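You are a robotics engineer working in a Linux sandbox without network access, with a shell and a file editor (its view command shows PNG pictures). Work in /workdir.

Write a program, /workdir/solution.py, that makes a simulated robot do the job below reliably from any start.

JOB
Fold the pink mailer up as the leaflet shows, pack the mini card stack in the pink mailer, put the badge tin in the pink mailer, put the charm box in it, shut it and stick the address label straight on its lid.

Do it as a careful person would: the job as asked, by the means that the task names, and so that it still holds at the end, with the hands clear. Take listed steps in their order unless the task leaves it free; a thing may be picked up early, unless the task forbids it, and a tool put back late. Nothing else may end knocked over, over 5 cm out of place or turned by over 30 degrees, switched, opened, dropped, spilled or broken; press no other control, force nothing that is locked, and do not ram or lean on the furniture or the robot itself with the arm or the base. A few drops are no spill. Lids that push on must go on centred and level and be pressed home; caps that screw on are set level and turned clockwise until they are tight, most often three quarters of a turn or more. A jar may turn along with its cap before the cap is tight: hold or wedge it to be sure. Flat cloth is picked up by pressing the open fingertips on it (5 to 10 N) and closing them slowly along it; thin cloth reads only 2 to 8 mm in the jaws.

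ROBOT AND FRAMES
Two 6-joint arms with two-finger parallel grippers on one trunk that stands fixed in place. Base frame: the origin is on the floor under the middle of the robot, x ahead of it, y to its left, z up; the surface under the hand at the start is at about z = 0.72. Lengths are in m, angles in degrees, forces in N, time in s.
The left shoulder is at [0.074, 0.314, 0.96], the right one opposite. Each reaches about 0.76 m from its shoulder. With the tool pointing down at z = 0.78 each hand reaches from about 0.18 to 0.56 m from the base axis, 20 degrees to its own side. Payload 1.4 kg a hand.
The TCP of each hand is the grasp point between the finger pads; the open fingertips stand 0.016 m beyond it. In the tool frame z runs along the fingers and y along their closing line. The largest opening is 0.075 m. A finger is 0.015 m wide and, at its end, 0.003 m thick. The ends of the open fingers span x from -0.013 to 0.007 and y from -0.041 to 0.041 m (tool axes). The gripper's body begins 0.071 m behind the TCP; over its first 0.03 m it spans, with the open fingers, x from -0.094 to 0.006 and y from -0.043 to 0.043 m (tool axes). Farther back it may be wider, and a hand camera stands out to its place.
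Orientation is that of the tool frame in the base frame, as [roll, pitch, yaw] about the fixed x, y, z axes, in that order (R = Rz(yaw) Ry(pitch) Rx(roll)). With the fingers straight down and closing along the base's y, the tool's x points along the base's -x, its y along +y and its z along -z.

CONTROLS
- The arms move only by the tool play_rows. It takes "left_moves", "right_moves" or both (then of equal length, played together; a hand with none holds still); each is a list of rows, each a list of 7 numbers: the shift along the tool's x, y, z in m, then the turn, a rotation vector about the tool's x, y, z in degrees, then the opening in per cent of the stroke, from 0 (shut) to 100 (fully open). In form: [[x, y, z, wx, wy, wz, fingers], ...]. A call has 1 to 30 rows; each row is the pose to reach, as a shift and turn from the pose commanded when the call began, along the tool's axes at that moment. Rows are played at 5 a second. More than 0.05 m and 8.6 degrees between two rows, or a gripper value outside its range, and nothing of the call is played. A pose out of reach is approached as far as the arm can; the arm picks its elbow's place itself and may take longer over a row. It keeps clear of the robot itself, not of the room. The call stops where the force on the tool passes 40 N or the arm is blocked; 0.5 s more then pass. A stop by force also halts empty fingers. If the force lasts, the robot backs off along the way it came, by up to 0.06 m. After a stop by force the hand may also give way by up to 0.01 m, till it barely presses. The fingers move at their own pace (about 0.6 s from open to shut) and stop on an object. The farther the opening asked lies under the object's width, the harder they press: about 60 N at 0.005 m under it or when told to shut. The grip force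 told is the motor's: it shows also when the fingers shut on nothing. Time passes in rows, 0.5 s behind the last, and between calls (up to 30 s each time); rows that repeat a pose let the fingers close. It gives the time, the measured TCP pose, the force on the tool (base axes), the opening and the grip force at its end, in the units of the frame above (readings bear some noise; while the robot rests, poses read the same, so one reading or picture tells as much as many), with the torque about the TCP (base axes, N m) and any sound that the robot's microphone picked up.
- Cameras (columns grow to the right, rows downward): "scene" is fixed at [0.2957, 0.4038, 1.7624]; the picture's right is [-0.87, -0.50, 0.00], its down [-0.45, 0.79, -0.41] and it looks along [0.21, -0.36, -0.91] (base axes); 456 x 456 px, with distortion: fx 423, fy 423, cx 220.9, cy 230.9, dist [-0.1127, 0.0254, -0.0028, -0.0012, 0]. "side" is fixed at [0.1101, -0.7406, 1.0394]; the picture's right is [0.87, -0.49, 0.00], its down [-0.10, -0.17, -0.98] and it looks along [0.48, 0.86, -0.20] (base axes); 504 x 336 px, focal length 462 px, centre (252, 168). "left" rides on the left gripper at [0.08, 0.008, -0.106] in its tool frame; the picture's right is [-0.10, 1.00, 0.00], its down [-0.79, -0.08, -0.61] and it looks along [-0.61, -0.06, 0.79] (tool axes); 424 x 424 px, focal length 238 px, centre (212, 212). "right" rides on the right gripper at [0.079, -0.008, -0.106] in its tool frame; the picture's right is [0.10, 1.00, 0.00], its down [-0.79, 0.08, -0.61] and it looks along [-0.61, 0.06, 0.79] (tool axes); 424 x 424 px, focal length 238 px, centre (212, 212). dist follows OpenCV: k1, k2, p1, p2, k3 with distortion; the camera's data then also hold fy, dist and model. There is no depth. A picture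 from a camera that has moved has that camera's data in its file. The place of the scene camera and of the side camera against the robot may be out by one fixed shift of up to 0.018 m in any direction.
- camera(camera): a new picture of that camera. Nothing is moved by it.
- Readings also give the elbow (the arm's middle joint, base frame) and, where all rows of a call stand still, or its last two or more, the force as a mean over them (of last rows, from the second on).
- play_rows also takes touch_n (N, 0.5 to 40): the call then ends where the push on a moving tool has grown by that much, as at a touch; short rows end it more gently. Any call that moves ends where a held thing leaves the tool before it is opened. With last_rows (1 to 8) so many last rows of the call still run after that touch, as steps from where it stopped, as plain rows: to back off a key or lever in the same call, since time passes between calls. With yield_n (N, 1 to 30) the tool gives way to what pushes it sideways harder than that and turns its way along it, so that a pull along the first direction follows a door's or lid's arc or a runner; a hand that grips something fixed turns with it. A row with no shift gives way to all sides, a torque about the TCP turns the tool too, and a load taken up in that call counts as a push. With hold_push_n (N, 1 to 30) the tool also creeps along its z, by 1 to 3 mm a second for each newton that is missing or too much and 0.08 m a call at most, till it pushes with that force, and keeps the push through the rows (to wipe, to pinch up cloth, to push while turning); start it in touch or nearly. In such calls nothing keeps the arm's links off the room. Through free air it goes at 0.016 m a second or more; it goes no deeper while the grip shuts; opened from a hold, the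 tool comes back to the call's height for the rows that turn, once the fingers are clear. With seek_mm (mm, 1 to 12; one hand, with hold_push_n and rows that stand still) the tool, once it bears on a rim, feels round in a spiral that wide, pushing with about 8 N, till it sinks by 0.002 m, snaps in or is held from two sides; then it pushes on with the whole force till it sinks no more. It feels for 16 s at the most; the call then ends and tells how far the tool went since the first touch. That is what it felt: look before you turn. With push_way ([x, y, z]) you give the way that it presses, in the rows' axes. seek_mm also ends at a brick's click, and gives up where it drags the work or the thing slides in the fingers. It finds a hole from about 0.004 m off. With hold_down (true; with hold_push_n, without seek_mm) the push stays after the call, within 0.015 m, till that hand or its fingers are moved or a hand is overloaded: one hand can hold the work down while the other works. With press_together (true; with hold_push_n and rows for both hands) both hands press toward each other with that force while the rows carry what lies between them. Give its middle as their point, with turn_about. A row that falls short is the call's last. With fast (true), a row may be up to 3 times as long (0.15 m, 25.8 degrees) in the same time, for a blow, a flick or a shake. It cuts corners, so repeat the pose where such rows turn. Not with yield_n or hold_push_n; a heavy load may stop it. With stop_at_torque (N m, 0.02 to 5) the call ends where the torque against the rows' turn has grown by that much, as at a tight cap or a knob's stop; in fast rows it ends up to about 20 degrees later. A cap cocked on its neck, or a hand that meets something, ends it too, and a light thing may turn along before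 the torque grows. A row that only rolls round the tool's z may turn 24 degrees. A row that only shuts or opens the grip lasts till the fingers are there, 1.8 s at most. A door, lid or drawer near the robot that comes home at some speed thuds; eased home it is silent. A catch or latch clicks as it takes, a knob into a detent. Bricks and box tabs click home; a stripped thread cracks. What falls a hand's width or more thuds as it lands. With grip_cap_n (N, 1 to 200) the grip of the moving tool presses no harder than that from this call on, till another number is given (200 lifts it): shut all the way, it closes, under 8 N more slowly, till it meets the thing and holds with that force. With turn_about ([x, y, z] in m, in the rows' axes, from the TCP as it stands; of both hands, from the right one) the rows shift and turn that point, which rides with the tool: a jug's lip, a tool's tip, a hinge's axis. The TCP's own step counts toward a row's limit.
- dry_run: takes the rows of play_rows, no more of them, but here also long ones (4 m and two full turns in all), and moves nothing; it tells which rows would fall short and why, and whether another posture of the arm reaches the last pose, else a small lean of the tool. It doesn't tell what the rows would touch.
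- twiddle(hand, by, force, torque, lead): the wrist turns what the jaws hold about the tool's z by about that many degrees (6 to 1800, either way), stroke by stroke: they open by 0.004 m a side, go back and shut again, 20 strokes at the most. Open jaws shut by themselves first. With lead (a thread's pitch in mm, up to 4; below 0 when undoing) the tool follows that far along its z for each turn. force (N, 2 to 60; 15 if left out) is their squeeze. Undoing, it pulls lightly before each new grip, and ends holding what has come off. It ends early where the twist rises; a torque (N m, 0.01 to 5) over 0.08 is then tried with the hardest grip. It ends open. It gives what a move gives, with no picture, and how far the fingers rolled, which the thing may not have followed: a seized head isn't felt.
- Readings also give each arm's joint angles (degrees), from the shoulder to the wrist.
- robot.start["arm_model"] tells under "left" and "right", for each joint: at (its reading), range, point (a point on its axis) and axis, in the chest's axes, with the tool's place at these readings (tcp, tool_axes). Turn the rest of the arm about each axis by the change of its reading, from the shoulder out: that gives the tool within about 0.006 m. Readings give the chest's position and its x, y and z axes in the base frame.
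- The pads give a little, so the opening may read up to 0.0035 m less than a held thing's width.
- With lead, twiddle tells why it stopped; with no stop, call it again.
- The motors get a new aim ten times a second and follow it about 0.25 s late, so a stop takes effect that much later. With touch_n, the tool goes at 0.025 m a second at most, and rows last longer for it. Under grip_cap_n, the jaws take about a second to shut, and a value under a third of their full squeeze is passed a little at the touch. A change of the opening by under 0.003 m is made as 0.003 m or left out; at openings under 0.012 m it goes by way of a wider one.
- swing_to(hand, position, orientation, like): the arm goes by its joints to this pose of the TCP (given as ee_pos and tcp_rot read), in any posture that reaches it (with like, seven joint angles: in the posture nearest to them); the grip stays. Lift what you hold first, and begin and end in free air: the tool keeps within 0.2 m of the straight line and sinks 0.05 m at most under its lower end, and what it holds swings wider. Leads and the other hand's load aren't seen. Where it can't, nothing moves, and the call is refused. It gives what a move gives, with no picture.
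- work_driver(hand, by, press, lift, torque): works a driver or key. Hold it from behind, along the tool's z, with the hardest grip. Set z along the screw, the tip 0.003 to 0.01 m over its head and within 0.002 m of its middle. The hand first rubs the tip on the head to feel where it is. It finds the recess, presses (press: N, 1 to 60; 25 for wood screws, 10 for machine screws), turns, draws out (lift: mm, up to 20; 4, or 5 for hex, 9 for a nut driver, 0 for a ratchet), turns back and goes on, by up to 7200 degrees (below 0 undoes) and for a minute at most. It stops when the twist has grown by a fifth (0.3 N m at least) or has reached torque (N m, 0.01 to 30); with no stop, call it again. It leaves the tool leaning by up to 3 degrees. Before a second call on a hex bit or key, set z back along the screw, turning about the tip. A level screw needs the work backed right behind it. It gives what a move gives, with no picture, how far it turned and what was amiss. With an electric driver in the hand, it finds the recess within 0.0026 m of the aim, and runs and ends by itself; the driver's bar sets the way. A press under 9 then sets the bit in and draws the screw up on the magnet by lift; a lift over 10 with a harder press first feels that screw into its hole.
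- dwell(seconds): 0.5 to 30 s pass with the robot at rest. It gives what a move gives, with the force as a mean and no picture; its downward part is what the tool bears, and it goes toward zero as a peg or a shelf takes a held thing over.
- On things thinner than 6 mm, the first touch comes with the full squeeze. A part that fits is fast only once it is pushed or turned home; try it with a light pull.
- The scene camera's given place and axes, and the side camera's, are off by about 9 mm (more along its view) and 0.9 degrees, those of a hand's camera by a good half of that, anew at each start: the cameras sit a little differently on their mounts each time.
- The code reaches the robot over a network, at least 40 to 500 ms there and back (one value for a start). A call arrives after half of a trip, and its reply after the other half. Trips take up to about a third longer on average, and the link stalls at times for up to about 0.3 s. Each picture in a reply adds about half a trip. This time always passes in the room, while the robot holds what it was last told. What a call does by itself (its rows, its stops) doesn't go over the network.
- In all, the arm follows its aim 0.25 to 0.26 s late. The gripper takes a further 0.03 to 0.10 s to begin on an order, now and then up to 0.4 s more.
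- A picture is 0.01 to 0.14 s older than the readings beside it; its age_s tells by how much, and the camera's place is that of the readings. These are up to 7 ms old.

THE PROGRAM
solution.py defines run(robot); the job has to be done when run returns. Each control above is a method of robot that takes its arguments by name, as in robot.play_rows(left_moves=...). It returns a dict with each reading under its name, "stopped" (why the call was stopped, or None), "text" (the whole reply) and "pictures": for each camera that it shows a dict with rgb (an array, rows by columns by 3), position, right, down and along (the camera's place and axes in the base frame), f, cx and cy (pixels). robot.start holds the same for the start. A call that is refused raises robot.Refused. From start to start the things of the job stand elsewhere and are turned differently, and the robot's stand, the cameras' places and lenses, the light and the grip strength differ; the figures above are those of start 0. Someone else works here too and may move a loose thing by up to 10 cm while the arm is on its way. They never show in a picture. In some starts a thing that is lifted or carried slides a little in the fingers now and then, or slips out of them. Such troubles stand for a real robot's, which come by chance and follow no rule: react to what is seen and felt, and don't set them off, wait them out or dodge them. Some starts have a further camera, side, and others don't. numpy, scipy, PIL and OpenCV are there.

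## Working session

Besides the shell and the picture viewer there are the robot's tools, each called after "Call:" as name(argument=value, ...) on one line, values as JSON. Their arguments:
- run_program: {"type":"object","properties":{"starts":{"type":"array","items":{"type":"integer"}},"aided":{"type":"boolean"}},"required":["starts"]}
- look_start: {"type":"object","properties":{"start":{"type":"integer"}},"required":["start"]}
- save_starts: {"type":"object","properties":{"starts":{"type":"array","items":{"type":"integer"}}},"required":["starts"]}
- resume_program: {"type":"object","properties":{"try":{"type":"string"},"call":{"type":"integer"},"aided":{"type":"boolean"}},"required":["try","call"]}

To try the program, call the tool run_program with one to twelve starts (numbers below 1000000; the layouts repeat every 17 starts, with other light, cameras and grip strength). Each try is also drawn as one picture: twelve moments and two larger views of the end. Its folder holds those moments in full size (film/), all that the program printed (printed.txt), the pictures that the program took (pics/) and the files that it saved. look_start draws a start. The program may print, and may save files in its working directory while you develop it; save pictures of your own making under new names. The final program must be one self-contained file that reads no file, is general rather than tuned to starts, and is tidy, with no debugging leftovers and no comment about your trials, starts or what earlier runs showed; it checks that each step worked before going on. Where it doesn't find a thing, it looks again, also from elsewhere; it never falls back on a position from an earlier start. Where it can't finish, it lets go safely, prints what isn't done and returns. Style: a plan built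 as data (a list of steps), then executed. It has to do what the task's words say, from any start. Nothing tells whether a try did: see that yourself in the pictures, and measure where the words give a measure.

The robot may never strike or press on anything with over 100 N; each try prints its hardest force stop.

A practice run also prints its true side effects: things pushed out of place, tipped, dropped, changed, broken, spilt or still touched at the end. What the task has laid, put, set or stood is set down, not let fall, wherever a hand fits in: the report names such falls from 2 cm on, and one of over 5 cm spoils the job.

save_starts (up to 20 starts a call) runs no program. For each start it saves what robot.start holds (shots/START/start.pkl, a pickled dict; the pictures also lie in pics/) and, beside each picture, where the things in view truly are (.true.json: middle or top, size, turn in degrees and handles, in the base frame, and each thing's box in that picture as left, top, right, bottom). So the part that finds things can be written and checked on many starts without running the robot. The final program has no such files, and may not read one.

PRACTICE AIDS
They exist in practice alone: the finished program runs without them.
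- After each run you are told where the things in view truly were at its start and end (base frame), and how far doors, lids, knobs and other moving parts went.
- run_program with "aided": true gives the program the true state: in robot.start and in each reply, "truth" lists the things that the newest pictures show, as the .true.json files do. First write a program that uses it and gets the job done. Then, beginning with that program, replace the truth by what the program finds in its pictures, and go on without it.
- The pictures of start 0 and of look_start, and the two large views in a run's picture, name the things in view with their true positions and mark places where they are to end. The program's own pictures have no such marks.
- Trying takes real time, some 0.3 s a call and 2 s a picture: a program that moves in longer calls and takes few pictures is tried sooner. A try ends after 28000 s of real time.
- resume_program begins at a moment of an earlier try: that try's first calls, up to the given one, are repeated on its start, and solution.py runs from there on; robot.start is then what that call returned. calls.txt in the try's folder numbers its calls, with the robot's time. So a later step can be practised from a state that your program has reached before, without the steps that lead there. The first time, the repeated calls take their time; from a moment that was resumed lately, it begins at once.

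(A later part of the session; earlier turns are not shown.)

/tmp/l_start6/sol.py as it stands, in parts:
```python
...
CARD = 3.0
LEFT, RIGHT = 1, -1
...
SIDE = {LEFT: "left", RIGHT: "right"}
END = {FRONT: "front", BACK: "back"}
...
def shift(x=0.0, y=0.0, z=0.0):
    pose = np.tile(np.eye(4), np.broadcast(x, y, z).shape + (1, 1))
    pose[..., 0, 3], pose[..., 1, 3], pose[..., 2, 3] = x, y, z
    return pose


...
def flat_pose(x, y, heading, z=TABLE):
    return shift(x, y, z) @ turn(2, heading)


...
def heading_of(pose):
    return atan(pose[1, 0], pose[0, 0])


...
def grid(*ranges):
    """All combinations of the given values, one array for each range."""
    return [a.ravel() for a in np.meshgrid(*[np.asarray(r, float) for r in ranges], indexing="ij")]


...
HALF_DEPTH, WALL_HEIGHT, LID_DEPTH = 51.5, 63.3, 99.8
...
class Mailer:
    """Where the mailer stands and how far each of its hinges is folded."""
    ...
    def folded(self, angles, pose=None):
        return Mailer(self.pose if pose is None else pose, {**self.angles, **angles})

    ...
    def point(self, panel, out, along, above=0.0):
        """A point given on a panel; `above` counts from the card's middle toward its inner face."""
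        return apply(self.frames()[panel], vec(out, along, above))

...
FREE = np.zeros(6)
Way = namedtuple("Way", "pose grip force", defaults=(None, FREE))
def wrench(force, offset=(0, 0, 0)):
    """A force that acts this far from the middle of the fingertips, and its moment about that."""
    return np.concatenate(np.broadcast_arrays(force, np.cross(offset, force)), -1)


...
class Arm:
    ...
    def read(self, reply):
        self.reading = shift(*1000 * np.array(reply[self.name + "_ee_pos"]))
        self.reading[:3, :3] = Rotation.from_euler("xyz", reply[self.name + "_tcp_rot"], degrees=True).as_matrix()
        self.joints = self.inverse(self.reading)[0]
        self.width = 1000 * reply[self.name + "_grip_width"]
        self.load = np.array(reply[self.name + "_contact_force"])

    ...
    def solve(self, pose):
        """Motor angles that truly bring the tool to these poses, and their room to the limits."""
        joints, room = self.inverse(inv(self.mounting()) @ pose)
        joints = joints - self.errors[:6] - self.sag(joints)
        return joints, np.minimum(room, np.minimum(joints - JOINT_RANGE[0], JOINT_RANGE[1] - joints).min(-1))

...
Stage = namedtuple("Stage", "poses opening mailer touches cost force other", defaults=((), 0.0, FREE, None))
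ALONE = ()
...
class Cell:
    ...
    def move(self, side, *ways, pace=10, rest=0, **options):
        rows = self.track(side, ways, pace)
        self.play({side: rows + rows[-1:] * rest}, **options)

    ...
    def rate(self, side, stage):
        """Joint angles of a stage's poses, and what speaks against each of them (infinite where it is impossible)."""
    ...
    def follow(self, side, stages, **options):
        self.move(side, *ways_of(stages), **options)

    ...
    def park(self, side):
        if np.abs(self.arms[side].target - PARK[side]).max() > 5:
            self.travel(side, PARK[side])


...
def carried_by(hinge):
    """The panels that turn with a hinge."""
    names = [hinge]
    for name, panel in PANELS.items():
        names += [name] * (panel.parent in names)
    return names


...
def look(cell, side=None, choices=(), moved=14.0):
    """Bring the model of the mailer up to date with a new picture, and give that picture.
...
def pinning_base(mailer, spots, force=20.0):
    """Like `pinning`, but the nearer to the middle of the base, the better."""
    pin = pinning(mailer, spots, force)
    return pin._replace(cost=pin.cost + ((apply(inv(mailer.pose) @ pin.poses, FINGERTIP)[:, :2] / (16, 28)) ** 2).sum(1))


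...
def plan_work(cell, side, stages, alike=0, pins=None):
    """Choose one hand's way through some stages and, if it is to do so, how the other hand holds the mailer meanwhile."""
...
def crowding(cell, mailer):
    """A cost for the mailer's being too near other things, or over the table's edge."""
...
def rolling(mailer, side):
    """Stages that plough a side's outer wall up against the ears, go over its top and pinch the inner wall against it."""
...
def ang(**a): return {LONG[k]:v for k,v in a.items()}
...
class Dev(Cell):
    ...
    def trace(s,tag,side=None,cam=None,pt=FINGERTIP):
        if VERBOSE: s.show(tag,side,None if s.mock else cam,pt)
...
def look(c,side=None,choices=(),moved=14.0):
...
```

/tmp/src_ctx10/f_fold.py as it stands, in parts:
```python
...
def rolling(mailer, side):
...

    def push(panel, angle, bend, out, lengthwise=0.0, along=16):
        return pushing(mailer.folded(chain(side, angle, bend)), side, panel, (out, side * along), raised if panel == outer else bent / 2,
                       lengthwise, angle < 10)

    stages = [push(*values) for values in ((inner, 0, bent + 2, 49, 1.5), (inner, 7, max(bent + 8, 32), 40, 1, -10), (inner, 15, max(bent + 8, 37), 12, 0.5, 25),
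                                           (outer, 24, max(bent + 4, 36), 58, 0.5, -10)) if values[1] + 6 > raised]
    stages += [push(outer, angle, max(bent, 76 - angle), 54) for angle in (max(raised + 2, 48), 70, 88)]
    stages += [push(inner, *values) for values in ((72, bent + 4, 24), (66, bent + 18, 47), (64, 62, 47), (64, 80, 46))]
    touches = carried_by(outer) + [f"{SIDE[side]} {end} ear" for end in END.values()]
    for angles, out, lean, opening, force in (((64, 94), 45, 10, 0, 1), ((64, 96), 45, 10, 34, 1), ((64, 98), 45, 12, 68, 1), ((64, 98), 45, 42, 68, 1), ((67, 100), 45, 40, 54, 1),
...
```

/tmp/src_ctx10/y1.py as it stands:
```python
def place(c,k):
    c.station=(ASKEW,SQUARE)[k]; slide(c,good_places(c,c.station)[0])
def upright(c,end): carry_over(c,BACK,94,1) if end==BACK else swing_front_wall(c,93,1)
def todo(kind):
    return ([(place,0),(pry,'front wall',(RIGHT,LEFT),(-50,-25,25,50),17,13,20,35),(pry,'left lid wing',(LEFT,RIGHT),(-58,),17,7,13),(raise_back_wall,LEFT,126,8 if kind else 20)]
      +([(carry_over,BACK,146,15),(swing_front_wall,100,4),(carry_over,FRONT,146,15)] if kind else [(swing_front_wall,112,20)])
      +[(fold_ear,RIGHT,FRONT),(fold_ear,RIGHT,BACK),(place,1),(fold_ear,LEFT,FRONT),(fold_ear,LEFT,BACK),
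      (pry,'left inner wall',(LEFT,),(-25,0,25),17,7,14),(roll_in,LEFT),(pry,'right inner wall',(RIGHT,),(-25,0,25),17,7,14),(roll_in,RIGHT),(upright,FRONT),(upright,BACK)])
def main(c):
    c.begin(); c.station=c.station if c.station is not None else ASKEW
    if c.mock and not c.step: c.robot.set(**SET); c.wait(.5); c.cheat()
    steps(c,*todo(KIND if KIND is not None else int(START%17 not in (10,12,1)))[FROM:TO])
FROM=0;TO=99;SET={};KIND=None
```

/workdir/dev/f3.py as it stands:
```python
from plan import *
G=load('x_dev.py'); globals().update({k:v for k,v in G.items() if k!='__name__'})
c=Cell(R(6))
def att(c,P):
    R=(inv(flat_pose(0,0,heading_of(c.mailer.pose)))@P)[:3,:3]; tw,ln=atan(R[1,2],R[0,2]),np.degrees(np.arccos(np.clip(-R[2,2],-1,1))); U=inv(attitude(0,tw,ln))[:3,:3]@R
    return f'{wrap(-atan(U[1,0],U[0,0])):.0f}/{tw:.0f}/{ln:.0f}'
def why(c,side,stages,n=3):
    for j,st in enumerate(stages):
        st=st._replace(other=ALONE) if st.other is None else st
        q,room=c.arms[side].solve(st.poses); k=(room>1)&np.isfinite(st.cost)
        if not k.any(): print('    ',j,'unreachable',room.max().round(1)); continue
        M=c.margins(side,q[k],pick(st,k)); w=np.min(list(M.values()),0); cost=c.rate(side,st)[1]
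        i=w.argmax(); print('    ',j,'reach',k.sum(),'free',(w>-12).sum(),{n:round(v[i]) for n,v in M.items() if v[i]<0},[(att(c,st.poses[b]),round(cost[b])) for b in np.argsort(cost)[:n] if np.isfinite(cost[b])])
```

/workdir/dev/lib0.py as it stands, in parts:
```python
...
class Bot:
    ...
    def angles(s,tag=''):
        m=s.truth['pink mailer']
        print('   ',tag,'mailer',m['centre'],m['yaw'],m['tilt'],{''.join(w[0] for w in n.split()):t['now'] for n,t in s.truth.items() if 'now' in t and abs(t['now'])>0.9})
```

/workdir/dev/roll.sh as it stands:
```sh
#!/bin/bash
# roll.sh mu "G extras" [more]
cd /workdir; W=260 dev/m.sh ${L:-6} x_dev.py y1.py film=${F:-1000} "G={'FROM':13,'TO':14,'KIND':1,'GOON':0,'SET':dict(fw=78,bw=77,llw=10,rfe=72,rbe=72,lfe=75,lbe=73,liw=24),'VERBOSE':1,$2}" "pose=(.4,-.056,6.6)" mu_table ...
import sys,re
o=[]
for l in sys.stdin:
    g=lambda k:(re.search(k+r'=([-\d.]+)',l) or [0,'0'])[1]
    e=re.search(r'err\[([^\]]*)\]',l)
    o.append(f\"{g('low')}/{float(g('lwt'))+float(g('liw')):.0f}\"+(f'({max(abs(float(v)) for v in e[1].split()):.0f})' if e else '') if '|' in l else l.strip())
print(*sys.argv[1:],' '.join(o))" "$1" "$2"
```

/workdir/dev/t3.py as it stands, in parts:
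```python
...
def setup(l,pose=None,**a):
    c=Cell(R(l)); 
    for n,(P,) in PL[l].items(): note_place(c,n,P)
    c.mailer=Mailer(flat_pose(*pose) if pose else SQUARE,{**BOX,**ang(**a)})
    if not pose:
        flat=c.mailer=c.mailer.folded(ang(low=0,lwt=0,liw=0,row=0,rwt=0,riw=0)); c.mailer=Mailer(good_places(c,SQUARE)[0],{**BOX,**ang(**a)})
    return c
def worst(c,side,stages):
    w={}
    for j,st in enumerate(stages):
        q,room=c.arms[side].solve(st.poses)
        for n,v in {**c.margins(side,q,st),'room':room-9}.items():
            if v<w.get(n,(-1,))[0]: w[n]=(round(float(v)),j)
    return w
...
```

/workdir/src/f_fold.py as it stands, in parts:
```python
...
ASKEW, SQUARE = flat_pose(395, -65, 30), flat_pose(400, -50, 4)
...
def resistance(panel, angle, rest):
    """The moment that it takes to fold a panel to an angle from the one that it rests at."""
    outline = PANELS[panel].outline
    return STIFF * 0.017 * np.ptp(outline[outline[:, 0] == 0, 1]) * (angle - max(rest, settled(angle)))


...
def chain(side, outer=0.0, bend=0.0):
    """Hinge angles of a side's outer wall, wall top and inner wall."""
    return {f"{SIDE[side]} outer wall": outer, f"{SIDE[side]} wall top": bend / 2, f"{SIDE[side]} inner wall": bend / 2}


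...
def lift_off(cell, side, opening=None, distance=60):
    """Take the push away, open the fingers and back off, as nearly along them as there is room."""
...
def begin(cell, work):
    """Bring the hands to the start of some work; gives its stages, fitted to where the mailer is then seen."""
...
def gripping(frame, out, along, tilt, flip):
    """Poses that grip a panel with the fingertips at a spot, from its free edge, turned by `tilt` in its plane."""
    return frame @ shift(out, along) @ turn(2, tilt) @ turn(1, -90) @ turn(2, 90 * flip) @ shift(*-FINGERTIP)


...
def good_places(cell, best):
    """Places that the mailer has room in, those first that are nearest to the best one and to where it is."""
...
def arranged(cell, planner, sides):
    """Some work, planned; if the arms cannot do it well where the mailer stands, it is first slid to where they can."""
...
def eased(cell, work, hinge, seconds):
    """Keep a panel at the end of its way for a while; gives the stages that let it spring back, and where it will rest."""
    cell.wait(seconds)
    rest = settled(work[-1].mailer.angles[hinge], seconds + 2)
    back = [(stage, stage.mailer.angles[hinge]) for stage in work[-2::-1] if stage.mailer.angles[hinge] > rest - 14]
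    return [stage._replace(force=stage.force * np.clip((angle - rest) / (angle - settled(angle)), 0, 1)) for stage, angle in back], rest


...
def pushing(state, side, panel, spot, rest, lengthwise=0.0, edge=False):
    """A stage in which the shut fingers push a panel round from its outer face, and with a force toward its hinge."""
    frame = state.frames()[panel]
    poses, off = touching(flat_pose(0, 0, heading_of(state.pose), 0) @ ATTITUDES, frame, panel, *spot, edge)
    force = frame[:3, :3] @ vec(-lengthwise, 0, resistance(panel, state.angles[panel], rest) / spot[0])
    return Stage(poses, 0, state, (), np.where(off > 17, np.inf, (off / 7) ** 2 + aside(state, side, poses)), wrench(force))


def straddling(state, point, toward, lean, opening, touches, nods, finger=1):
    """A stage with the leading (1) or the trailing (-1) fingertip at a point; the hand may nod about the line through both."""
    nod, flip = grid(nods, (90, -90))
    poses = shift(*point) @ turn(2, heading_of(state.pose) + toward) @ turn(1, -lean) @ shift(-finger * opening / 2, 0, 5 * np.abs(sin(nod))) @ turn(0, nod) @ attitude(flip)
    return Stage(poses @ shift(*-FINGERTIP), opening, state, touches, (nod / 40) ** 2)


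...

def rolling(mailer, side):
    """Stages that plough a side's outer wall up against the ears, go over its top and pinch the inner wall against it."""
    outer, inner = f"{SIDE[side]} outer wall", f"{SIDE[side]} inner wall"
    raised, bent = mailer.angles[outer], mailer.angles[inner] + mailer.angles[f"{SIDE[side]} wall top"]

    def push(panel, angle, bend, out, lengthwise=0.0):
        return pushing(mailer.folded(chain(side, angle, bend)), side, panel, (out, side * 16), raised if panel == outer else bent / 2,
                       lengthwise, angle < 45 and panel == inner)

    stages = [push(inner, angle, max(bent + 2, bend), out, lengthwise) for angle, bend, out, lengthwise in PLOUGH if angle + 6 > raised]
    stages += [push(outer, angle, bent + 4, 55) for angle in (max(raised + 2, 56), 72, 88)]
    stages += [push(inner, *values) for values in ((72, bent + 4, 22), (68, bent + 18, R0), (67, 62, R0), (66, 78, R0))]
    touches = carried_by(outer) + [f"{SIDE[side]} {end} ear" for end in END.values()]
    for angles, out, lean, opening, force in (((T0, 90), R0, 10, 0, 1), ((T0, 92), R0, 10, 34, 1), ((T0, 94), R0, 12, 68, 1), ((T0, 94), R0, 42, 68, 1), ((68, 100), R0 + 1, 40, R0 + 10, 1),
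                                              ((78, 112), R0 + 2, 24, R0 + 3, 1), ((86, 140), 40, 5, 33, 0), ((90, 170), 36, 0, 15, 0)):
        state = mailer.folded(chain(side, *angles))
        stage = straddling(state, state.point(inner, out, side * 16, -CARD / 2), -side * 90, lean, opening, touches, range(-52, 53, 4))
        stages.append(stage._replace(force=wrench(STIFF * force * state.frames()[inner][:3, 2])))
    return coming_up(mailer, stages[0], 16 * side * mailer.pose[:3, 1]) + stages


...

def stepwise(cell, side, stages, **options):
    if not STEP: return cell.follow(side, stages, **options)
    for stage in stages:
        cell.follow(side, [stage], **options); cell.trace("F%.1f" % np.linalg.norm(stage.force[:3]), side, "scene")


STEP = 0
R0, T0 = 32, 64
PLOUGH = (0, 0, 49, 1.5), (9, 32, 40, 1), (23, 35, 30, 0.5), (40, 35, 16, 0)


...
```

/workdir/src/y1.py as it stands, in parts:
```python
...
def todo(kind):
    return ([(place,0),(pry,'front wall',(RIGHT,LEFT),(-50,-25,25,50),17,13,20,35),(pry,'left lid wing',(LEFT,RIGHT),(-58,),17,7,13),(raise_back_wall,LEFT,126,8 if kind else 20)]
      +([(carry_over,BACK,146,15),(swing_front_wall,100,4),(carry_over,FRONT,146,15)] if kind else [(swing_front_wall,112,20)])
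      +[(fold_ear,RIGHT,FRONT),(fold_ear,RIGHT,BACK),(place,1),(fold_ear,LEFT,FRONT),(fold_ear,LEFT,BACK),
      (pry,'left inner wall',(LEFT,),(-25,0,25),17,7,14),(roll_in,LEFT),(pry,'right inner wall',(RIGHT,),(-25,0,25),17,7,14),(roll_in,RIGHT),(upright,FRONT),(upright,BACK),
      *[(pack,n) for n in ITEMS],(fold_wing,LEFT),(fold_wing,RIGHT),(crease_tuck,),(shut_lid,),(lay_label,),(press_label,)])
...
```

```bash
cd /workdir; python3 - <<'E'
s=open('src/f_fold.py').read()
a=s.index('    def push(panel, angle, bend, out, lengthwise=0.0):'); b=s.index('    stages += [push(inner, *values) for values in ((72')
s=s[:a]+'''    def push(panel, angle, bend, out, lengthwise=0.0, along=16):
        return pushing(mailer.folded(chain(side, angle, bend)), side, panel, (out, side * along), raised if panel == outer else bent / 2,
                       lengthwise, angle < 10 and panel == inner)

    plough = ((inner, 0, bent + 2, 49, 1.5), (inner, 7, max(bent + 8, 32), 40, 1, -10), (inner, 15, max(bent + 8, 37), 12, 0.5, 25),
              (outer, 24, max(bent + 4, 36), 58, 0.5, -10))
    stages = [push(*values) for values in plough if values[1] + 6 > raised]
    stages += [push(outer, angle, max(bent, 76 - angle), 54) for angle in (max(raised + 2, 48), 70, 88)]
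'''+s[b:]
s=s.replace("PLOUGH = (0, 0, 49, 1.5), (9, 32, 40, 1), (23, 35, 30, 0.5), (40, 35, 16, 0)\n","")
open('src/f_fold.py','w').write(s)
E
cat dev/t3.py; dev/roll.sh .45 "'R0':32"; dev/roll.sh .9 "'R0':32"
```

```text
from f3 import *
PL=pickle.load(open('/workdir/dev/places.pkl','rb'))
BOX=ang(fw=86,bw=86,lfe=90,lbe=90,rfe=90,rbe=90,low=90,lwt=90,liw=90,row=90,rwt=90,riw=90,llw=10)
def setup(l,pose=None,**a):
    c=Cell(R(l)); 
    for n,(P,) in PL[l].items(): note_place(c,n,P)
    c.mailer=Mailer(flat_pose(*pose) if pose else SQUARE,{**BOX,**ang(**a)})
    if not pose:
        flat=c.mailer=c.mailer.folded(ang(low=0,lwt=0,liw=0,row=0,rwt=0,riw=0)); c.mailer=Mailer(good_places(c,SQUARE)[0],{**BOX,**ang(**a)})
    return c
def worst(c,side,stages):
    w={}
    for j,st in enumerate(stages):
        q,room=c.arms[side].solve(st.poses)
        for n,v in {**c.margins(side,q,st),'room':room-9}.items():
            if v<w.get(n,(-1,))[0]: w[n]=(round(float(v)),j)
    return w
BW=float(sys.argv[1]) if sys.argv[1:] else 86
if __name__=='__main__':
  for l in (0,1,5,8,11,16):
    c=setup(l,bw=BW); o=f'{l:2d} {np.r_[c.mailer.pose[:2,3],heading_of(c.mailer.pose)].round()}'
    for n in ITEMS:
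        t=time.time(); w=plan_packing(c,LEFT,n); T=w.stages[0][1].poses; o+=f"| {w.effort:.0f} {time.time()-t:.1f}s cant {np.degrees(np.arcsin(T[2,1])):.0f} {att(c,w.stages[1][2].poses)} {worst(c,LEFT,sum(w.stages,[]))}".replace("'",'')
        c.packed[n]=pile(c); c.blocks.pop(n)
    print(o)
def which(c,side,st):
    arm=c.arms[side]; q=arm.solve(st.poses)[0]; C,Rr=arm.balls(arm.true_links(q),st.opening); o=[]
    for n in PANELS:
        d=st.mailer.distance(C,[k for k in PANELS if k!=n])-Rr
        if n in st.touches: d[BEHIND_TIP<75]=99
        i=d.argmin()
        if d[i]<8: o.append((short(n),int(i),int(BEHIND_TIP[i]),round(float(d[i]),1)))
    return o
.45 'R0':32 89/24(1) 65/51(0) 65/81(1) 59/99(3) 52/104(1) 82/109(2) 90/164(12) 90/163(12) 90/168(12) 90/169(12) 90/172(10) 50/96
.9 'R0':32 88/24(3) 66/48(1) 66/80(1) 63/95(2) 58/99(1) 84/108(1) 90/164(14) 90/163(14) 90/168(14) 90/168(14) 90/173(11) 50/95
```

```bash
cd /workdir/dev; cat > t1.py <<'E'
from t3 import *
G['say']=lambda *a:None
def eff(c,side):
    spots = [(x, -side * y) for x in (-20, -6, 8) for y in (28, 45)]
    try: return round(plan_work(c, side, rolling(c.mailer, side), 2, pinning_base(c.mailer, spots)).effort)
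    except Trouble: return None
for l in map(int,sys.argv[2:]):
    c=setup(l); P=c.mailer.pose; print(f'{l:2d} {np.r_[P[:2,3],heading_of(P)].round()} label {c.places["address label"][:2,3].round()} {heading_of(c.places["address label"]):.0f} mat {c.places["mat"][:2,3].round()}')
    m=Mailer(P,ang(fw=80,bw=80,llw=10,rfe=72,rbe=72,lfe=90,lbe=90,low=90,lwt=90,liw=90,riw=22))
    for y in (-30,10,50,90):
        o=f'   y{y}:'
        for x,az in ((360,-15),(360,0),(360,20),(410,-15),(410,0),(410,20)):
            c.mailer=m.folded({},flat_pose(x,y,az)); k=crowding(c,c.mailer); o+=f' {x}/{az}:'+(f'{eff(c,RIGHT)}'+(f'+{k:.0f}' if k>1 else '') if k<200 else '-')
        print(o)
E
(python3 t1.py 86 10 0 6 > /tmp/a.txt & python3 t1.py 86 12 14 15 > /tmp/b.txt; wait); cat /tmp/a.txt /tmp/b.txt
```

```text
10 [415.  10.  10.] label [ 381. -304.] -11 mat [436. 359.]
   y-30: 360/-15:- 360/0:- 360/20:- 410/-15:- 410/0:- 410/20:None+180
   y10: 360/-15:None+7 360/0:None 360/20:None 410/-15:None 410/0:None 410/20:None
   y50: 360/-15:213 360/0:None 360/20:None 410/-15:None 410/0:None 410/20:115
   y90: 360/-15:174 360/0:127 360/20:94 410/-15:146 410/0:106 410/20:88
 0 [385. -50.   0.] label [ 491. -324.] -32 mat [621. 317.]
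   y-30: 360/-15:126 360/0:108 360/20:None 410/-15:102 410/0:184+2 410/20:None+42
   y10: 360/-15:127 360/0:83 360/20:169 410/-15:102 410/0:117 410/20:None
   y50: 360/-15:134 360/0:87 360/20:119 410/-15:101 410/0:90 410/20:None
   y90: 360/-15:133 360/0:89 360/20:90 410/-15:105 410/0:74 410/20:88
 6 [400. -50.   5.] label [ 458. -385.] 24 mat [554. 330.]
   y-30: 360/-15:143 360/0:120 360/20:None 410/-15:110 410/0:205 410/20:None
   y10: 360/-15:131 360/0:87 360/20:107 410/-15:104 410/0:115 410/20:141
   y50: 360/-15:134 360/0:87 360/20:88 410/-15:101 410/0:84 410/20:78
   y90: 360/-15:133 360/0:89 360/20:74 410/-15:105 410/0:74 410/20:75
12 [385. -30.   0.] label [ 388. -345.] -8 mat [447. 297.]
   y-30: 360/-15:None 360/0:None 360/20:None 410/-15:None 410/0:None 410/20:None
   y10: 360/-15:184 360/0:None 360/20:None 410/-15:None 410/0:None 410/20:138
   y50: 360/-15:153 360/0:125 360/20:96 410/-15:139 410/0:114 410/20:63
   y90: 360/-15:148 360/0:100 360/20:76 410/-15:116 410/0:83 410/20:77
14 [385. -50.   0.] label [ 516. -315.] 2 mat [411. 365.]
   y-30: 360/-15:120 360/0:83 360/20:None 410/-15:97 410/0:148+40 410/20:None+21
   y10: 360/-15:126 360/0:83 360/20:169 410/-15:102 410/0:None 410/20:None
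   y50: 360/-15:134 360/0:87 360/20:124 410/-15:101 410/0:91 410/20:None
   y90: 360/-15:133 360/0:90 360/20:89 410/-15:105 410/0:74 410/20:93
15 [400. -50.   5.] label [ 425. -420.] -10 mat [366. 362.]
   y-30: 360/-15:143 360/0:115 360/20:88 410/-15:110 410/0:133 410/20:86
   y10: 360/-15:131 360/0:85 360/20:61 410/-15:103 410/0:93 410/20:73
   y50: 360/-15:134 360/0:87 360/20:77 410/-15:101 410/0:81 410/20:51
   y90: 360/-15:133 360/0:89 360/20:74 410/-15:105 410/0:74 410/20:73
```

```bash
cd /workdir/dev; cat > t1.py <<'E'
from t3 import *
G['say']=lambda *a:None
def eff(c,side):
    spots = [(x, -side * y) for x in (-20, -6, 8) for y in (28, 45)]
    st=rolling(c.mailer, side)
    try: w=plan_work(c, side, st, 2, pinning_base(c.mailer, spots))
    except Trouble:
        print('  none',[ (j,round(float(c.rate(side,s._replace(other=ALONE))[1].min()))if np.isfinite(c.rate(side,s._replace(other=ALONE))[1].min()) else 'X') for j,s in enumerate(st[:9])]); return
    q=np.array([c.arms[side].solve(s.poses)[0] for s in w.stages]); d=(np.diff(q,axis=0)**2).sum(1)/250
    print('  ',round(w.effort),'own',np.round([c.rate(side,s)[1] for s in [x._replace(poses=x.poses[None]) for x in w.stages]]).ravel().astype(int),'steps',np.round(d+d*d/20).astype(int),worst(c,side,w.stages),[att(c,s.poses) for s in w.stages[2:9]])
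for l,p in ((0,(385,-50,0)),(0,(360,10,0)),(15,(400,-50,5)),(15,(410,50,20)),(10,(410,10,10)),(10,(410,90,20)),(1,(400,-50,4))):
    c=setup(l); c.mailer=Mailer(flat_pose(*p),ang(fw=80,bw=80,llw=10,rfe=72,rbe=72,lfe=90,lbe=90,low=90,lwt=90,liw=90,riw=22)); print(l,p); eff(c,RIGHT)
E
python3 t1.py
```

```text
0 (385, -50, 0)
   164 own [ 1  0  6  7 13 53  1  1  0  0  0  0  1  0  0  0  0  0  0  0  0] steps [4 0 2 3 1 5 9 4 1 0 1 3 2 0 0 9 0 3 3 0] {'room': (-7, 5), 'mailer': (-12, 5), 'beam': (-6, 4), 'table': (-7, 5)} ['-80/20/48', '-60/33/60', '-40/45/70', '-40/45/70', '-40/49/60', '-60/60/48', '-60/67/36']
0 (360, 10, 0)
   83 own [0 0 2 2 0 2 0 0 2 0 0 0 1 0 0 0 0 0 0 0 0] steps [ 8  0  0  1  1  4  0  4  1  0  3  2  2  0  0 12  0  3  4  0] {'mailer': (-3, 8), 'room': (-1, 4), 'table': (-2, 5)} ['0/65/60', '0/65/60', '0/75/70', '0/75/70', '-20/82/60', '-20/82/60', '-40/80/48']
15 (400, -50, 5)
  none [(0, 0), (1, 0), (2, 7), (3, 5), (4, 10), (5, 'X'), (6, 0), (7, 0), (8, 0)]
15 (410, 50, 20)
   51 own [1 0 2 2 1 2 0 0 2 0 0 0 1 0 0 0 0 0 0 0 1] steps [3 0 1 2 1 3 2 2 3 0 0 1 2 0 0 7 0 2 3 0] {'address label': (-1, 0), 'mailer': (-3, 8), 'room': (-3, 4), 'table': (-2, 5)} ['-20/65/60', '0/65/60', '0/75/70', '0/75/70', '-20/82/60', '-40/82/60', '-40/80/48']
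10 (410, 10, 10)
  none [(0, 0), (1, 'X'), (2, 'X'), (3, 'X'), (4, 'X'), (5, 'X'), (6, 3), (7, 0), (8, 0)]
10 (410, 90, 20)
   88 own [0 0 5 6 1 2 0 0 2 0 0 0 1 0 0 0 0 0 0 0 0] steps [1 0 1 4 5 3 1 2 0 0 3 1 2 0 0 7 0 2 2 0] {'mailer': (-3, 8), 'table': (-2, 5), 'room': (-2, 5)} ['-20/67/36', '-20/67/36', '-20/82/60', '0/75/70', '-20/82/60', '-20/80/48', '-40/80/48']
1 (400, -50, 4)
   92 own [ 0  0  3  4  0 13  1  0  0  0  0  0  1  0  0  0  0  0  0  0  0] steps [5 0 0 1 2 4 2 4 1 0 1 2 2 0 0 8 0 2 3 0] {'mailer': (-5, 5), 'room': (-1, 4), 'table': (-5, 5)} ['-20/49/60', '-20/49/60', '-20/60/70', '-20/60/70', '-40/65/60', '-40/60/48', '-60/67/36']
```

```bash
cd /workdir; cp src/f_fold.py dev/f_fold_plough.py; python3 - <<'E'
s=open('src/f_fold.py').read()
a=s.index('def rolling(mailer, side):'); b=s.index('def stepwise(')
s=s[:a]+'''def chain_angles(mailer, side):
    """How far a side's outer wall is raised, and how far its inner wall is bent against it."""
    outer, top, inner = (mailer.angles[name] for name in chain(side))
    return outer, top + inner


def hoisting(mailer, side):
    """Stages in which the fingers grip a side's inner wall and draw the outer wall up by it, against the ears."""
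    outer, _, inner = chain(side)
    raised, bent = chain_angles(mailer, side)
    along, tilt, flip = grid((-24, 0, 24), range(-70, 71, 10), (1, -1))
    start = max(bent, 36 - raised)

    def stage(angle, bend, opening=0.0):
        state = mailer.folded(chain(side, angle, bend))
        frames = state.frames()
        return Stage(gripping(frames[inner], 42, along, tilt, flip), opening, state, (inner,), (tilt / 50) ** 2 + (along / 30) ** 2,
                     wrench(frames[outer][:3, 2] * resistance(outer, angle, raised) / WALL_HEIGHT))

    around = stage(raised, start, 30 + 1.1 * (start - bent))._replace(mailer=mailer, force=FREE)
    return [around._replace(poses=around.poses @ shift(z=-50)), around] + [
        stage(angle, np.interp(angle, (raised, 50, 90), (start, 58, 28))) for angle in np.linspace(raised, 90, 9)]


def side_pins(mailer, side):
    return pinning_base(mailer, [(x, -side * y) for x in (-20, -6, 8) for y in (28, 45)])


def hoist(cell, side, seconds=8):
    outer, _, inner = chain(side)
    work = begin(cell, arranged(cell, lambda side: plan_work(cell, side, hoisting(cell.mailer, side), 10, side_pins(cell.mailer, side)), [side]))
    cell.follow(side, work[:2], pace=6)
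    cell.trace("at", side, SIDE[side])
    cell.move(side, Way(None, 0), rest=1, grip_cap_n=200)
    cell.trace("grip", side, "scene")
    cell.follow(side, work[2:6], pace=9)
    cell.trace("turn", side, "scene")
    cell.follow(side, work[6:], pace=9)
    cell.trace("turn", side, "scene")
    back, rest = eased(cell, work[2:], outer, seconds)
    cell.follow(side, back[:-1], pace=12)
    cell.mailer = cell.mailer.folded(chain(side, rest, 35))
    lift_off(cell, side, 40)
    lift_off(cell, -side)
    look(cell, side, [[chain(side, angle, bend) for angle in range(0, 80, 6) for bend in range(15, 70, 10)]])


def rolling(mailer, side):
    """Stages in which one finger pushes a side's inner wall over the ears, the other gets behind the outer wall, and both pinch."""
    outer, _, inner = chain(side)
    raised, bent = chain_angles(mailer, side)
    touches = carried_by(outer) + [f"{SIDE[side]} {end} ear" for end in END.values()]

    def stage(angle, bend, out, lean, opening, force):
        state = mailer.folded(chain(side, angle, bend))
        poses = straddling(state, state.point(inner, out, side * 16, -CARD / 2), -side * 90, lean, opening, touches, range(-52, 53, 4))
        return poses._replace(force=wrench(force * state.frames()[inner][:3, 2]))

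    push = [stage(raised + share * (T0 - raised), bend, R0, max(112 - raised - bend, 12), 68, share)
            for share in (0, 0.3, 0.6, 1) for bend in [bent + share * max(94 - bent, 8)]]
    pinch = [stage(*values) for values in ((T0, max(94, bent + 8), R0, 42, 68, 1), (68, max(100, bent + 8), R0 + 1, 40, R0 + 10, 1), (78, 112, R0 + 2, 24, R0 + 3, 1),
                                           (86, 140, 40, 5, 33, 0), (90, 170, 36, 0, 15, 0))]
    clear = shift(*-14 * mailer.frames()[inner][:3, 2]) @ push[0].poses
    return [Stage(clear @ shift(z=-back), 68, mailer) for back in (50, 0)] + push + pinch


def roll_in(cell, side):
    cell.sounds = []
    work = begin(cell, arranged(cell, lambda side: plan_work(cell, side, rolling(cell.mailer, side), 2, side_pins(cell.mailer, side)), [side]))
    cell.follow(side, work[:2], pace=9)
    cell.trace("in", side, SIDE[side])
    for i in (2, 4, 6, 7, 9):
        cell.follow(side, work[i:i + 1 + (i != 6)], pace=8)
        cell.trace("roll", side, "scene")
    for squeeze in (8, 25, 60):
        cell.move(side, Way(None, 0), rest=5, grip_cap_n=squeeze)
        cell.trace("pinch", side, "scene")
        if cell.sounds: break
    else:
        cell.move(side, Way(None, 22), Way(shift(z=-12) @ cell.arms[side].target), rest=1, pace=4, grip_cap_n=200)
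        cell.trace("deeper", side, SIDE[side])
        cell.move(side, Way(None, 0), rest=6)
        cell.trace("pinch", side, "scene")
    cell.sounds = []
    cell.mailer = work[-1].mailer
    cell.move(side, Way(None, 26), rest=1, grip_cap_n=200)
    cell.trace("open", side, SIDE[side])
    lift_off(cell, side)
    lift_off(cell, -side)
    cell.park(side); cell.park(-side)
    look(cell, None, [[chain(side, 90, 180)] + [chain(side, outer, bend) for outer in range(20, 80, 5) for bend in range(20, 121, 10)]])
    cell.trace("end", None, "scene")


'''+s[b:]
s=s.replace("R0, T0 = 32, 64","R0, T0 = 32, 60")
open('src/f_fold.py','w').write(s)
y=open('src/y1.py').read()
y=y.replace("(roll_in,LEFT)","(hoist,LEFT),(roll_in,LEFT)").replace("(roll_in,RIGHT)","(hoist,RIGHT),(roll_in,RIGHT)")
open('src/y1.py','w').write(y)
r=open('dev/roll.sh').read().replace("'TO':14","'TO':15").replace("' roll \\|","' turn \\| done \\| roll \\|")
open('dev/roll.sh','w').write(r)
E
cd dev; cat > t1.py <<'E'
from t3 import *
G['say']=lambda *a:None
def eff(c,side,f,k):
    try: w=plan_work(c, side, f(c.mailer, side), k, side_pins(c.mailer, side)); return round(w.effort)
    except Trouble: return None
for l in range(int(sys.argv[2]),17,2):
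    c=setup(l); P=c.mailer.pose; o=f'{l:2d} {np.r_[P[:2,3],heading_of(P)].round()} label {c.places["address label"][:2,3].round()}'
    m=c.mailer=Mailer(P,ang(fw=80,bw=80,llw=10,rfe=72,rbe=72,lfe=72,lbe=72,liw=22)); o+=f' L {eff(c,LEFT,hoisting,10)}'
    c.mailer=m.folded(chain(LEFT,46,35)); o+=f' {eff(c,LEFT,rolling,2)}'
    m=c.mailer=m.folded(ang(lfe=90,lbe=90,low=90,lwt=90,liw=90,riw=22)); e=eff(c,RIGHT,hoisting,10); o+=f' R {e}'
    c.mailer=m.folded(chain(RIGHT,46,35)); o+=f' {eff(c,RIGHT,rolling,2)}'
    if e is None or e>90:
        for Q in good_places(c,SQUARE)[:14]:
            c.mailer=m.folded({},Q); o+=f' {np.r_[Q[:2,3],heading_of(Q)].round().astype(int)}:{eff(c,RIGHT,hoisting,10)}'
    print(o)
E
(python3 t1.py 86 0 > /tmp/a.txt & python3 t1.py 86 1 > /tmp/b.txt; wait); cat /tmp/a.txt /tmp/b.txt; cd ..; dev/roll.sh .45 "'R0':32" & sleep 1; wait;  dev/roll.sh .9 "'R0':32"
```

```text
 0 [385. -50.   0.] label [ 491. -324.] L None 37 R None 55 [400 -50   5]:None [385 -50  -5]:None [430 -50   0]:None [370 -50  10]:None [415 -50  15]:None [400 -90   5]:None [400 -10   5]:None [355 -50   0]:None [415 -50 -10]:None [385 -90  -5]:None [385 -10  -5]:None [445 -50  10]:None [385 -50  20]:None [430 -10   0]:None
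 2 [340. -90.  25.] label [ 430. -528.] L None None R None 42 [400 -90   5]:None [370 -90  10]:None [385 -90  -5]:None [415 -90  15]:None [430 -90   0]:None [385 -90  20]:None [355 -90   0]:None [445 -90  10]:None [445 -70  20]:None [ 415 -110  -10]:None [445 -90 -10]:None [ 400 -130    5]:None [370 -90 -15]:None [ 340 -110   10]:None
 4 [400. -50.   5.] label [ 507. -438.] L None 39 R None 29 [400 -50   5]:None [415 -50  -5]:None [370 -50   0]:None [430 -50  10]:None [385 -50  15]:69 [400 -90   5]:None [400 -10   5]:None [385 -50 -10]:None [445 -50   0]:None [355 -50  10]:None [415 -50  20]:None [385 -90  -5]:None [415 -10  -5]:None [370 -10   0]:None
 6 [400. -50.   5.] label [ 458. -385.] L None 39 R None 29 [400 -50   5]:None [385 -50  -5]:None [430 -50   0]:None [370 -50  10]:None [415 -50  15]:None [400 -90   5]:None [400 -10   5]:None [415 -50 -10]:None [355 -50   0]:None [445 -50  10]:None [385 -50  20]:None [385 -90  -5]:None [415 -10  -5]:None [370 -10   0]:None
 8 [ 445. -150.    0.] label [ 456. -515.] L None 37 R None 36 [400 -50   5]:None [400 -70  -5]:None [430 -70   5]:None [400 -90   5]:None [370 -50   0]:None [400 -70  15]:None [430 -30   5]:None [430 -50  -5]:None [370 -70  10]:None [400 -30  15]:None [430 -50  15]:None [370 -90   0]:None [430 -90  -5]:None [430 -90  15]:85
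10 [415.  10.  10.] label [ 381. -304.] L None 39 R None 64 [400 -50   5]:None [430 -30   5]:None [400 -10   5]:None [400 -30  -5]:None [400 -30  15]:None [370 -30   5]:None [400 -70  -5]:None [430 -70   0]:None [370 -70   0]:None [430 -50  15]:None [370 -50  15]:None [430 -50 -10]:None [430 -10  -5]:None [430 -10  15]:None
12 [385. -30.   0.] label [ 388. -345.] L None 36 R None 100 [400 -50   5]:None [385 -50  -5]:None [370 -30   5]:None [430 -50   0]:None [370 -70   5]:None [400 -10   5]:None [385 -50  15]:None [430 -30  10]:None [400 -90   5]:None [430 -70  10]:None [415 -50 -10]:None [385 -10  -5]:None [430 -10   0]:None [385 -90  -5]:None
14 [385. -50.   0.] label [ 516. -315.] L None 37 R None 55 [400 -50   5]:None [385 -50  -5]:None [430 -50   0]:None [370 -50  10]:None [415 -50  15]:None [400 -90   5]:None [400 -10   5]:None [355 -50   0]:None [415 -50 -10]:None [385 -90  -5]:None [385 -10  -5]:None [445 -50  10]:None [385 -50  20]:None [430 -10   0]:None
16 [325. -70.  15.] label [ 376. -505.] L None None R None 59 [400 -70   5]:None [370 -70  10]:None [385 -70  -5]:None [415 -70  15]:None [430 -70   0]:None [355 -70   0]:None [385 -70  20]:None [415 -70 -10]:None [445 -70  10]:None [ 400 -110    5]:None [340 -70  15]:None [355 -50 -10]:None [ 370 -110   10]:None [ 385 -110   -5]:None
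 1 [400. -50.   5.] label [ 518. -432.] L None 39 R None 29 [400 -50   5]:None [385 -50  -5]:None [430 -50   0]:None [415 -50  15]:55 [400 -10   5]:None [400 -90   5]:None [385 -30  15]:None [385 -70  15]:None [415 -50 -10]:None [445 -50  10]:102 [385 -10  -5]:None [385 -90  -5]:None [430 -90   0]:None [430 -10   0]:None
 3 [ 370. -130.   20.] label [ 382. -495.] L None 68 R None 30 [400 -50   5]:None [370 -70   5]:None [400 -70  15]:None [400 -90   5]:None [385 -50  -5]:None [430 -70   5]:None [415 -70  -5]:None [370 -30   5]:None [400 -30  15]:None [370 -50  15]:None [415 -30  -5]:None [430 -50  15]:None [430 -30   5]:None [385 -90  -5]:None
 5 [370. -70.  10.] label [ 469. -506.] L None 49 R None 30 [400 -50   5]:None [370 -50  10]:None [385 -50  -5]:None [400 -70  15]:None [430 -50   0]:None [400 -90   5]:None [400 -30  15]:None [430 -70  10]:None [400 -10   5]:None [430 -30  10]:None [355 -50   0]:None [370 -90  10]:None [415 -50 -10]:None [385 -90  -5]:None
 7 [ 415. -150.   10.] label [ 348. -449.] L None 52 R None 42 [400 -50   5]:None [400 -70  -5]:None [430 -70   5]:None [400 -90   5]:None [370 -70   5]:None [400 -70  15]:None [400 -30  -5]:None [430 -30   5]:None [370 -30   5]:None [430 -50  -5]:None [400 -30  15]:None [370 -50  -5]:None [430 -50  15]:None [370 -50  15]:None
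 9 [385. -70.  10.] label [ 370. -524.] L None 47 R None 46 [400 -50   5]:None [370 -50  10]:None [385 -50  -5]:None [400 -70  15]:None [430 -50   0]:None [400 -90   5]:None [400 -30  15]:None [430 -70  10]:None [430 -30  10]:None [400 -10   5]:None [355 -50   0]:None [415 -50 -10]:None [370 -90  10]:98 [385 -90  -5]:None
11 [370. -50.  15.] label [ 422. -469.] L None 54 R None 49 [400 -50   5]:None [370 -50  10]:None [385 -50  -5]:None [415 -50  15]:None [430 -50   0]:None [400 -10   5]:None [400 -90   5]:None [385 -50  20]:None [355 -50   0]:None [415 -50 -10]:None [370 -90  10]:None [370 -10  10]:None [445 -50  10]:None [385 -90  -5]:None
13 [340. -70.  25.] label [ 439. -551.] L None None R None 42 [400 -50   5]:None [370 -50  10]:None [400 -70  15]:None [385 -50  -5]:None [400 -30  15]:None [430 -50  10]:None [400 -90   5]:None [415 -70  -5]:None [415 -30  -5]:None [355 -50   0]:None [370 -90  10]:None [370 -70  20]:None [385 -90  -5]:None [445 -50   0]:None
15 [400. -50.   5.] label [ 425. -420.] L None 39 R None 29 [400 -50   5]:None [415 -50  -5]:None [370 -50   0]:None [430 -50  10]:None [385 -50  15]:None [400 -90   5]:None [400 -10   5]:None [385 -50 -10]:None [445 -50   0]:None [355 -50  10]:None [415 -50  20]:None [385 -90  -5]:None [415 -10  -5]:None [370 -10   0]:None
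.45 'R0':32 TROUBLE the arms cannot get at the work TROUBLE the arms cannot get at the work
.9 'R0':32 TROUBLE the arms cannot get at the work TROUBLE the arms cannot get at the work
```

```bash
cd /workdir/dev; cat > t2.py <<'E'
from t3 import *
G['say']=lambda *a:None
c=setup(1); m=c.mailer=Mailer(SQUARE,ang(fw=80,bw=80,llw=10,rfe=72,rbe=72,lfe=72,lbe=72,liw=22,riw=22))
along, tilt, flip = grid((-24, 0, 24), range(-70, 71, 10), (1, -1))
for side in (LEFT,RIGHT):
    st=hoisting(m,side); C=np.array([c.rate(side,s._replace(other=ALONE))[1] for s in st]); Rm=np.array([c.arms[side].solve(s.poses)[1] for s in st])
    for i in np.flatnonzero((along==0)&(tilt%20==0)):
        print(side,tilt[i],flip[i],' '.join('  r' if r<1 else '  X' if v>999 else f'{v:3.0f}' for v,r in zip(C[:,i],Rm[:,i])))
E
python3 t2.py
```

```text
1 -60.0 1.0   r   r   r   r   r   r   r   r   r   r   r
1 -60.0 -1.0   r   r   r   r   r   r   r   r   r   r   r
1 -40.0 1.0   r   r   r   r   r   r   r   r   r   r   r
1 -40.0 -1.0   r   r   r   r   r   r   r   r   r   r   r
1 -20.0 1.0   0   X   X   0   0   X   r   r   r   r   r
1 -20.0 -1.0   r   r   r   r   r   r   r   r   r   r   r
1 0.0 1.0   0   6   6   0   0   0   X   X   r   r   r
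1 0.0 -1.0   r   r   r   r   r   r   r   r   r   r   r
1 20.0 1.0   0   0   0   0   0   0   0   0   0   0   1
1 20.0 -1.0   r   r   r   r   r   r   r   r   r   r   r
1 40.0 1.0   4   3   3   1   1   1   1   1   1   1   1
1 40.0 -1.0   r   r   r   r   r   r   r   r   r   r   r
1 60.0 1.0   r   r   r   r   1   1   1   1   1   1   1
1 60.0 -1.0   r   r   r   r   r   r   r   r   r   r   r
-1 -60.0 1.0   r   r   r   r   r   r   r   r   r   r   r
-1 -60.0 -1.0   r   r   r   r   1   1   1   1   1   1   1
-1 -40.0 1.0   r   r   r   r   r   r   r   r   r   r   r
-1 -40.0 -1.0   1   1   1   1   1   1   1   1   1   1   1
-1 -20.0 1.0   r   r   r   r   r   r   r   r   r   r   r
-1 -20.0 -1.0   0   0   0   0   0   0   0   0   0   0   0
-1 0.0 1.0   r   r   r   r   r   r   r   r   r   r   r
-1 0.0 -1.0   X   X   X   0   0   0   X   X   X   X   X
-1 20.0 1.0   r   r   r   r   r   r   r   r   r   r   r
-1 20.0 -1.0   r   r   r   2   0   X   r   r   r   r   r
-1 40.0 1.0   r   r   r   r   r   r   r   r   r   r   r
-1 40.0 -1.0   r   r   r   r   r   r   r   r   r   r   r
-1 60.0 1.0   r   r   r   r   r   r   r   r   r   r   r
-1 60.0 -1.0   r   r   r   r   r   r   r   r   r   r   r
```

```bash
cd /workdir; sed -i 's/stage(angle, np.interp(angle, (raised, 50, 90), (start, 58, 28))) for angle in np.linspace(raised, 90, 9)/stage(angle, np.interp(angle, (raised, 45, 86), (start, 38, 12))) for angle in np.linspace(raised, 86, 9)/; s/chain(side, rest, 35))/chain(side, rest, 25))/' src/f_fold.py; cd dev; sed -i 's/46,35/44,25/g; s/\[:14\]:/[:8]:/' t1.py;  (python3 t1.py 86 0 > /tmp/a.txt & python3 t1.py 86 1 > /tmp/b.txt; wait); cat /tmp/a.txt /tmp/b.txt | cut -c1-220
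```

```text
 0 [385. -50.   0.] label [ 491. -324.] L 8 39 R 21 60
 2 [340. -90.  25.] label [ 430. -528.] L None None R 35 44
 4 [400. -50.   5.] label [ 507. -438.] L 8 41 R 21 31
 6 [400. -50.   5.] label [ 458. -385.] L 8 41 R None 49 [400 -50   5]:None [385 -50  -5]:None [430 -50   0]:None [370 -50  10]:None [415 -50  15]:None [400 -10   5]:21 [400 -90   5]:None [415 -50 -10]:None
 8 [ 445. -150.    0.] label [ 456. -515.] L 20 39 R None 41 [400 -50   5]:35 [400 -70  -5]:25 [430 -70   5]:21 [400 -90   5]:26 [370 -50   0]:35 [400 -70  15]:30 [430 -30   5]:32 [430 -50  -5]:16
10 [415.  10.  10.] label [ 381. -304.] L 8 41 R None None [400 -50   5]:None [430 -30   5]:None [400 -10   5]:None [400 -30  -5]:None [400 -30  15]:None [370 -30   5]:None [430 -50  -5]:None [430 -50  15]:None
12 [385. -30.   0.] label [ 388. -345.] L 12 38 R None None [400 -50   5]:None [385 -50  -5]:None [370 -30   5]:None [430 -50   0]:None [370 -70   5]:None [400 -10   5]:None [385 -50  15]:None [430 -30  10]:None
14 [385. -50.   0.] label [ 516. -315.] L 8 39 R 33 58
16 [325. -70.  15.] label [ 376. -505.] L None None R 35 61
 1 [400. -50.   5.] label [ 518. -432.] L 8 41 R 35 31
 3 [ 370. -130.   20.] label [ 382. -495.] L None 100 R None 55 [400 -50   5]:35 [370 -70   5]:8 [400 -70  15]:57 [400 -90   5]:None [385 -50  -5]:25 [430 -70   5]:20 [415 -70  -5]:8 [370 -30   5]:35
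 5 [370. -70.  10.] label [ 469. -506.] L 13 52 R 35 32
 7 [ 415. -150.   10.] label [ 348. -449.] L 14 55 R None None [400 -50   5]:36 [400 -70  -5]:None [430 -70   5]:62 [400 -90   5]:None [370 -70   5]:None [400 -70  15]:None [400 -30  -5]:17 [430 -30   5]:32
 9 [385. -70.  10.] label [ 370. -524.] L 10 50 R 8 47
11 [370. -50.  15.] label [ 422. -469.] L None 57 R 35 51
13 [340. -70.  25.] label [ 439. -551.] L None None R 35 44
15 [400. -50.   5.] label [ 425. -420.] L 8 41 R None 32 [400 -50   5]:None [415 -50  -5]:None [370 -50   0]:None [430 -50  10]:None [385 -50  15]:None [400 -90   5]:None [400 -10   5]:13 [385 -50 -10]:59
```

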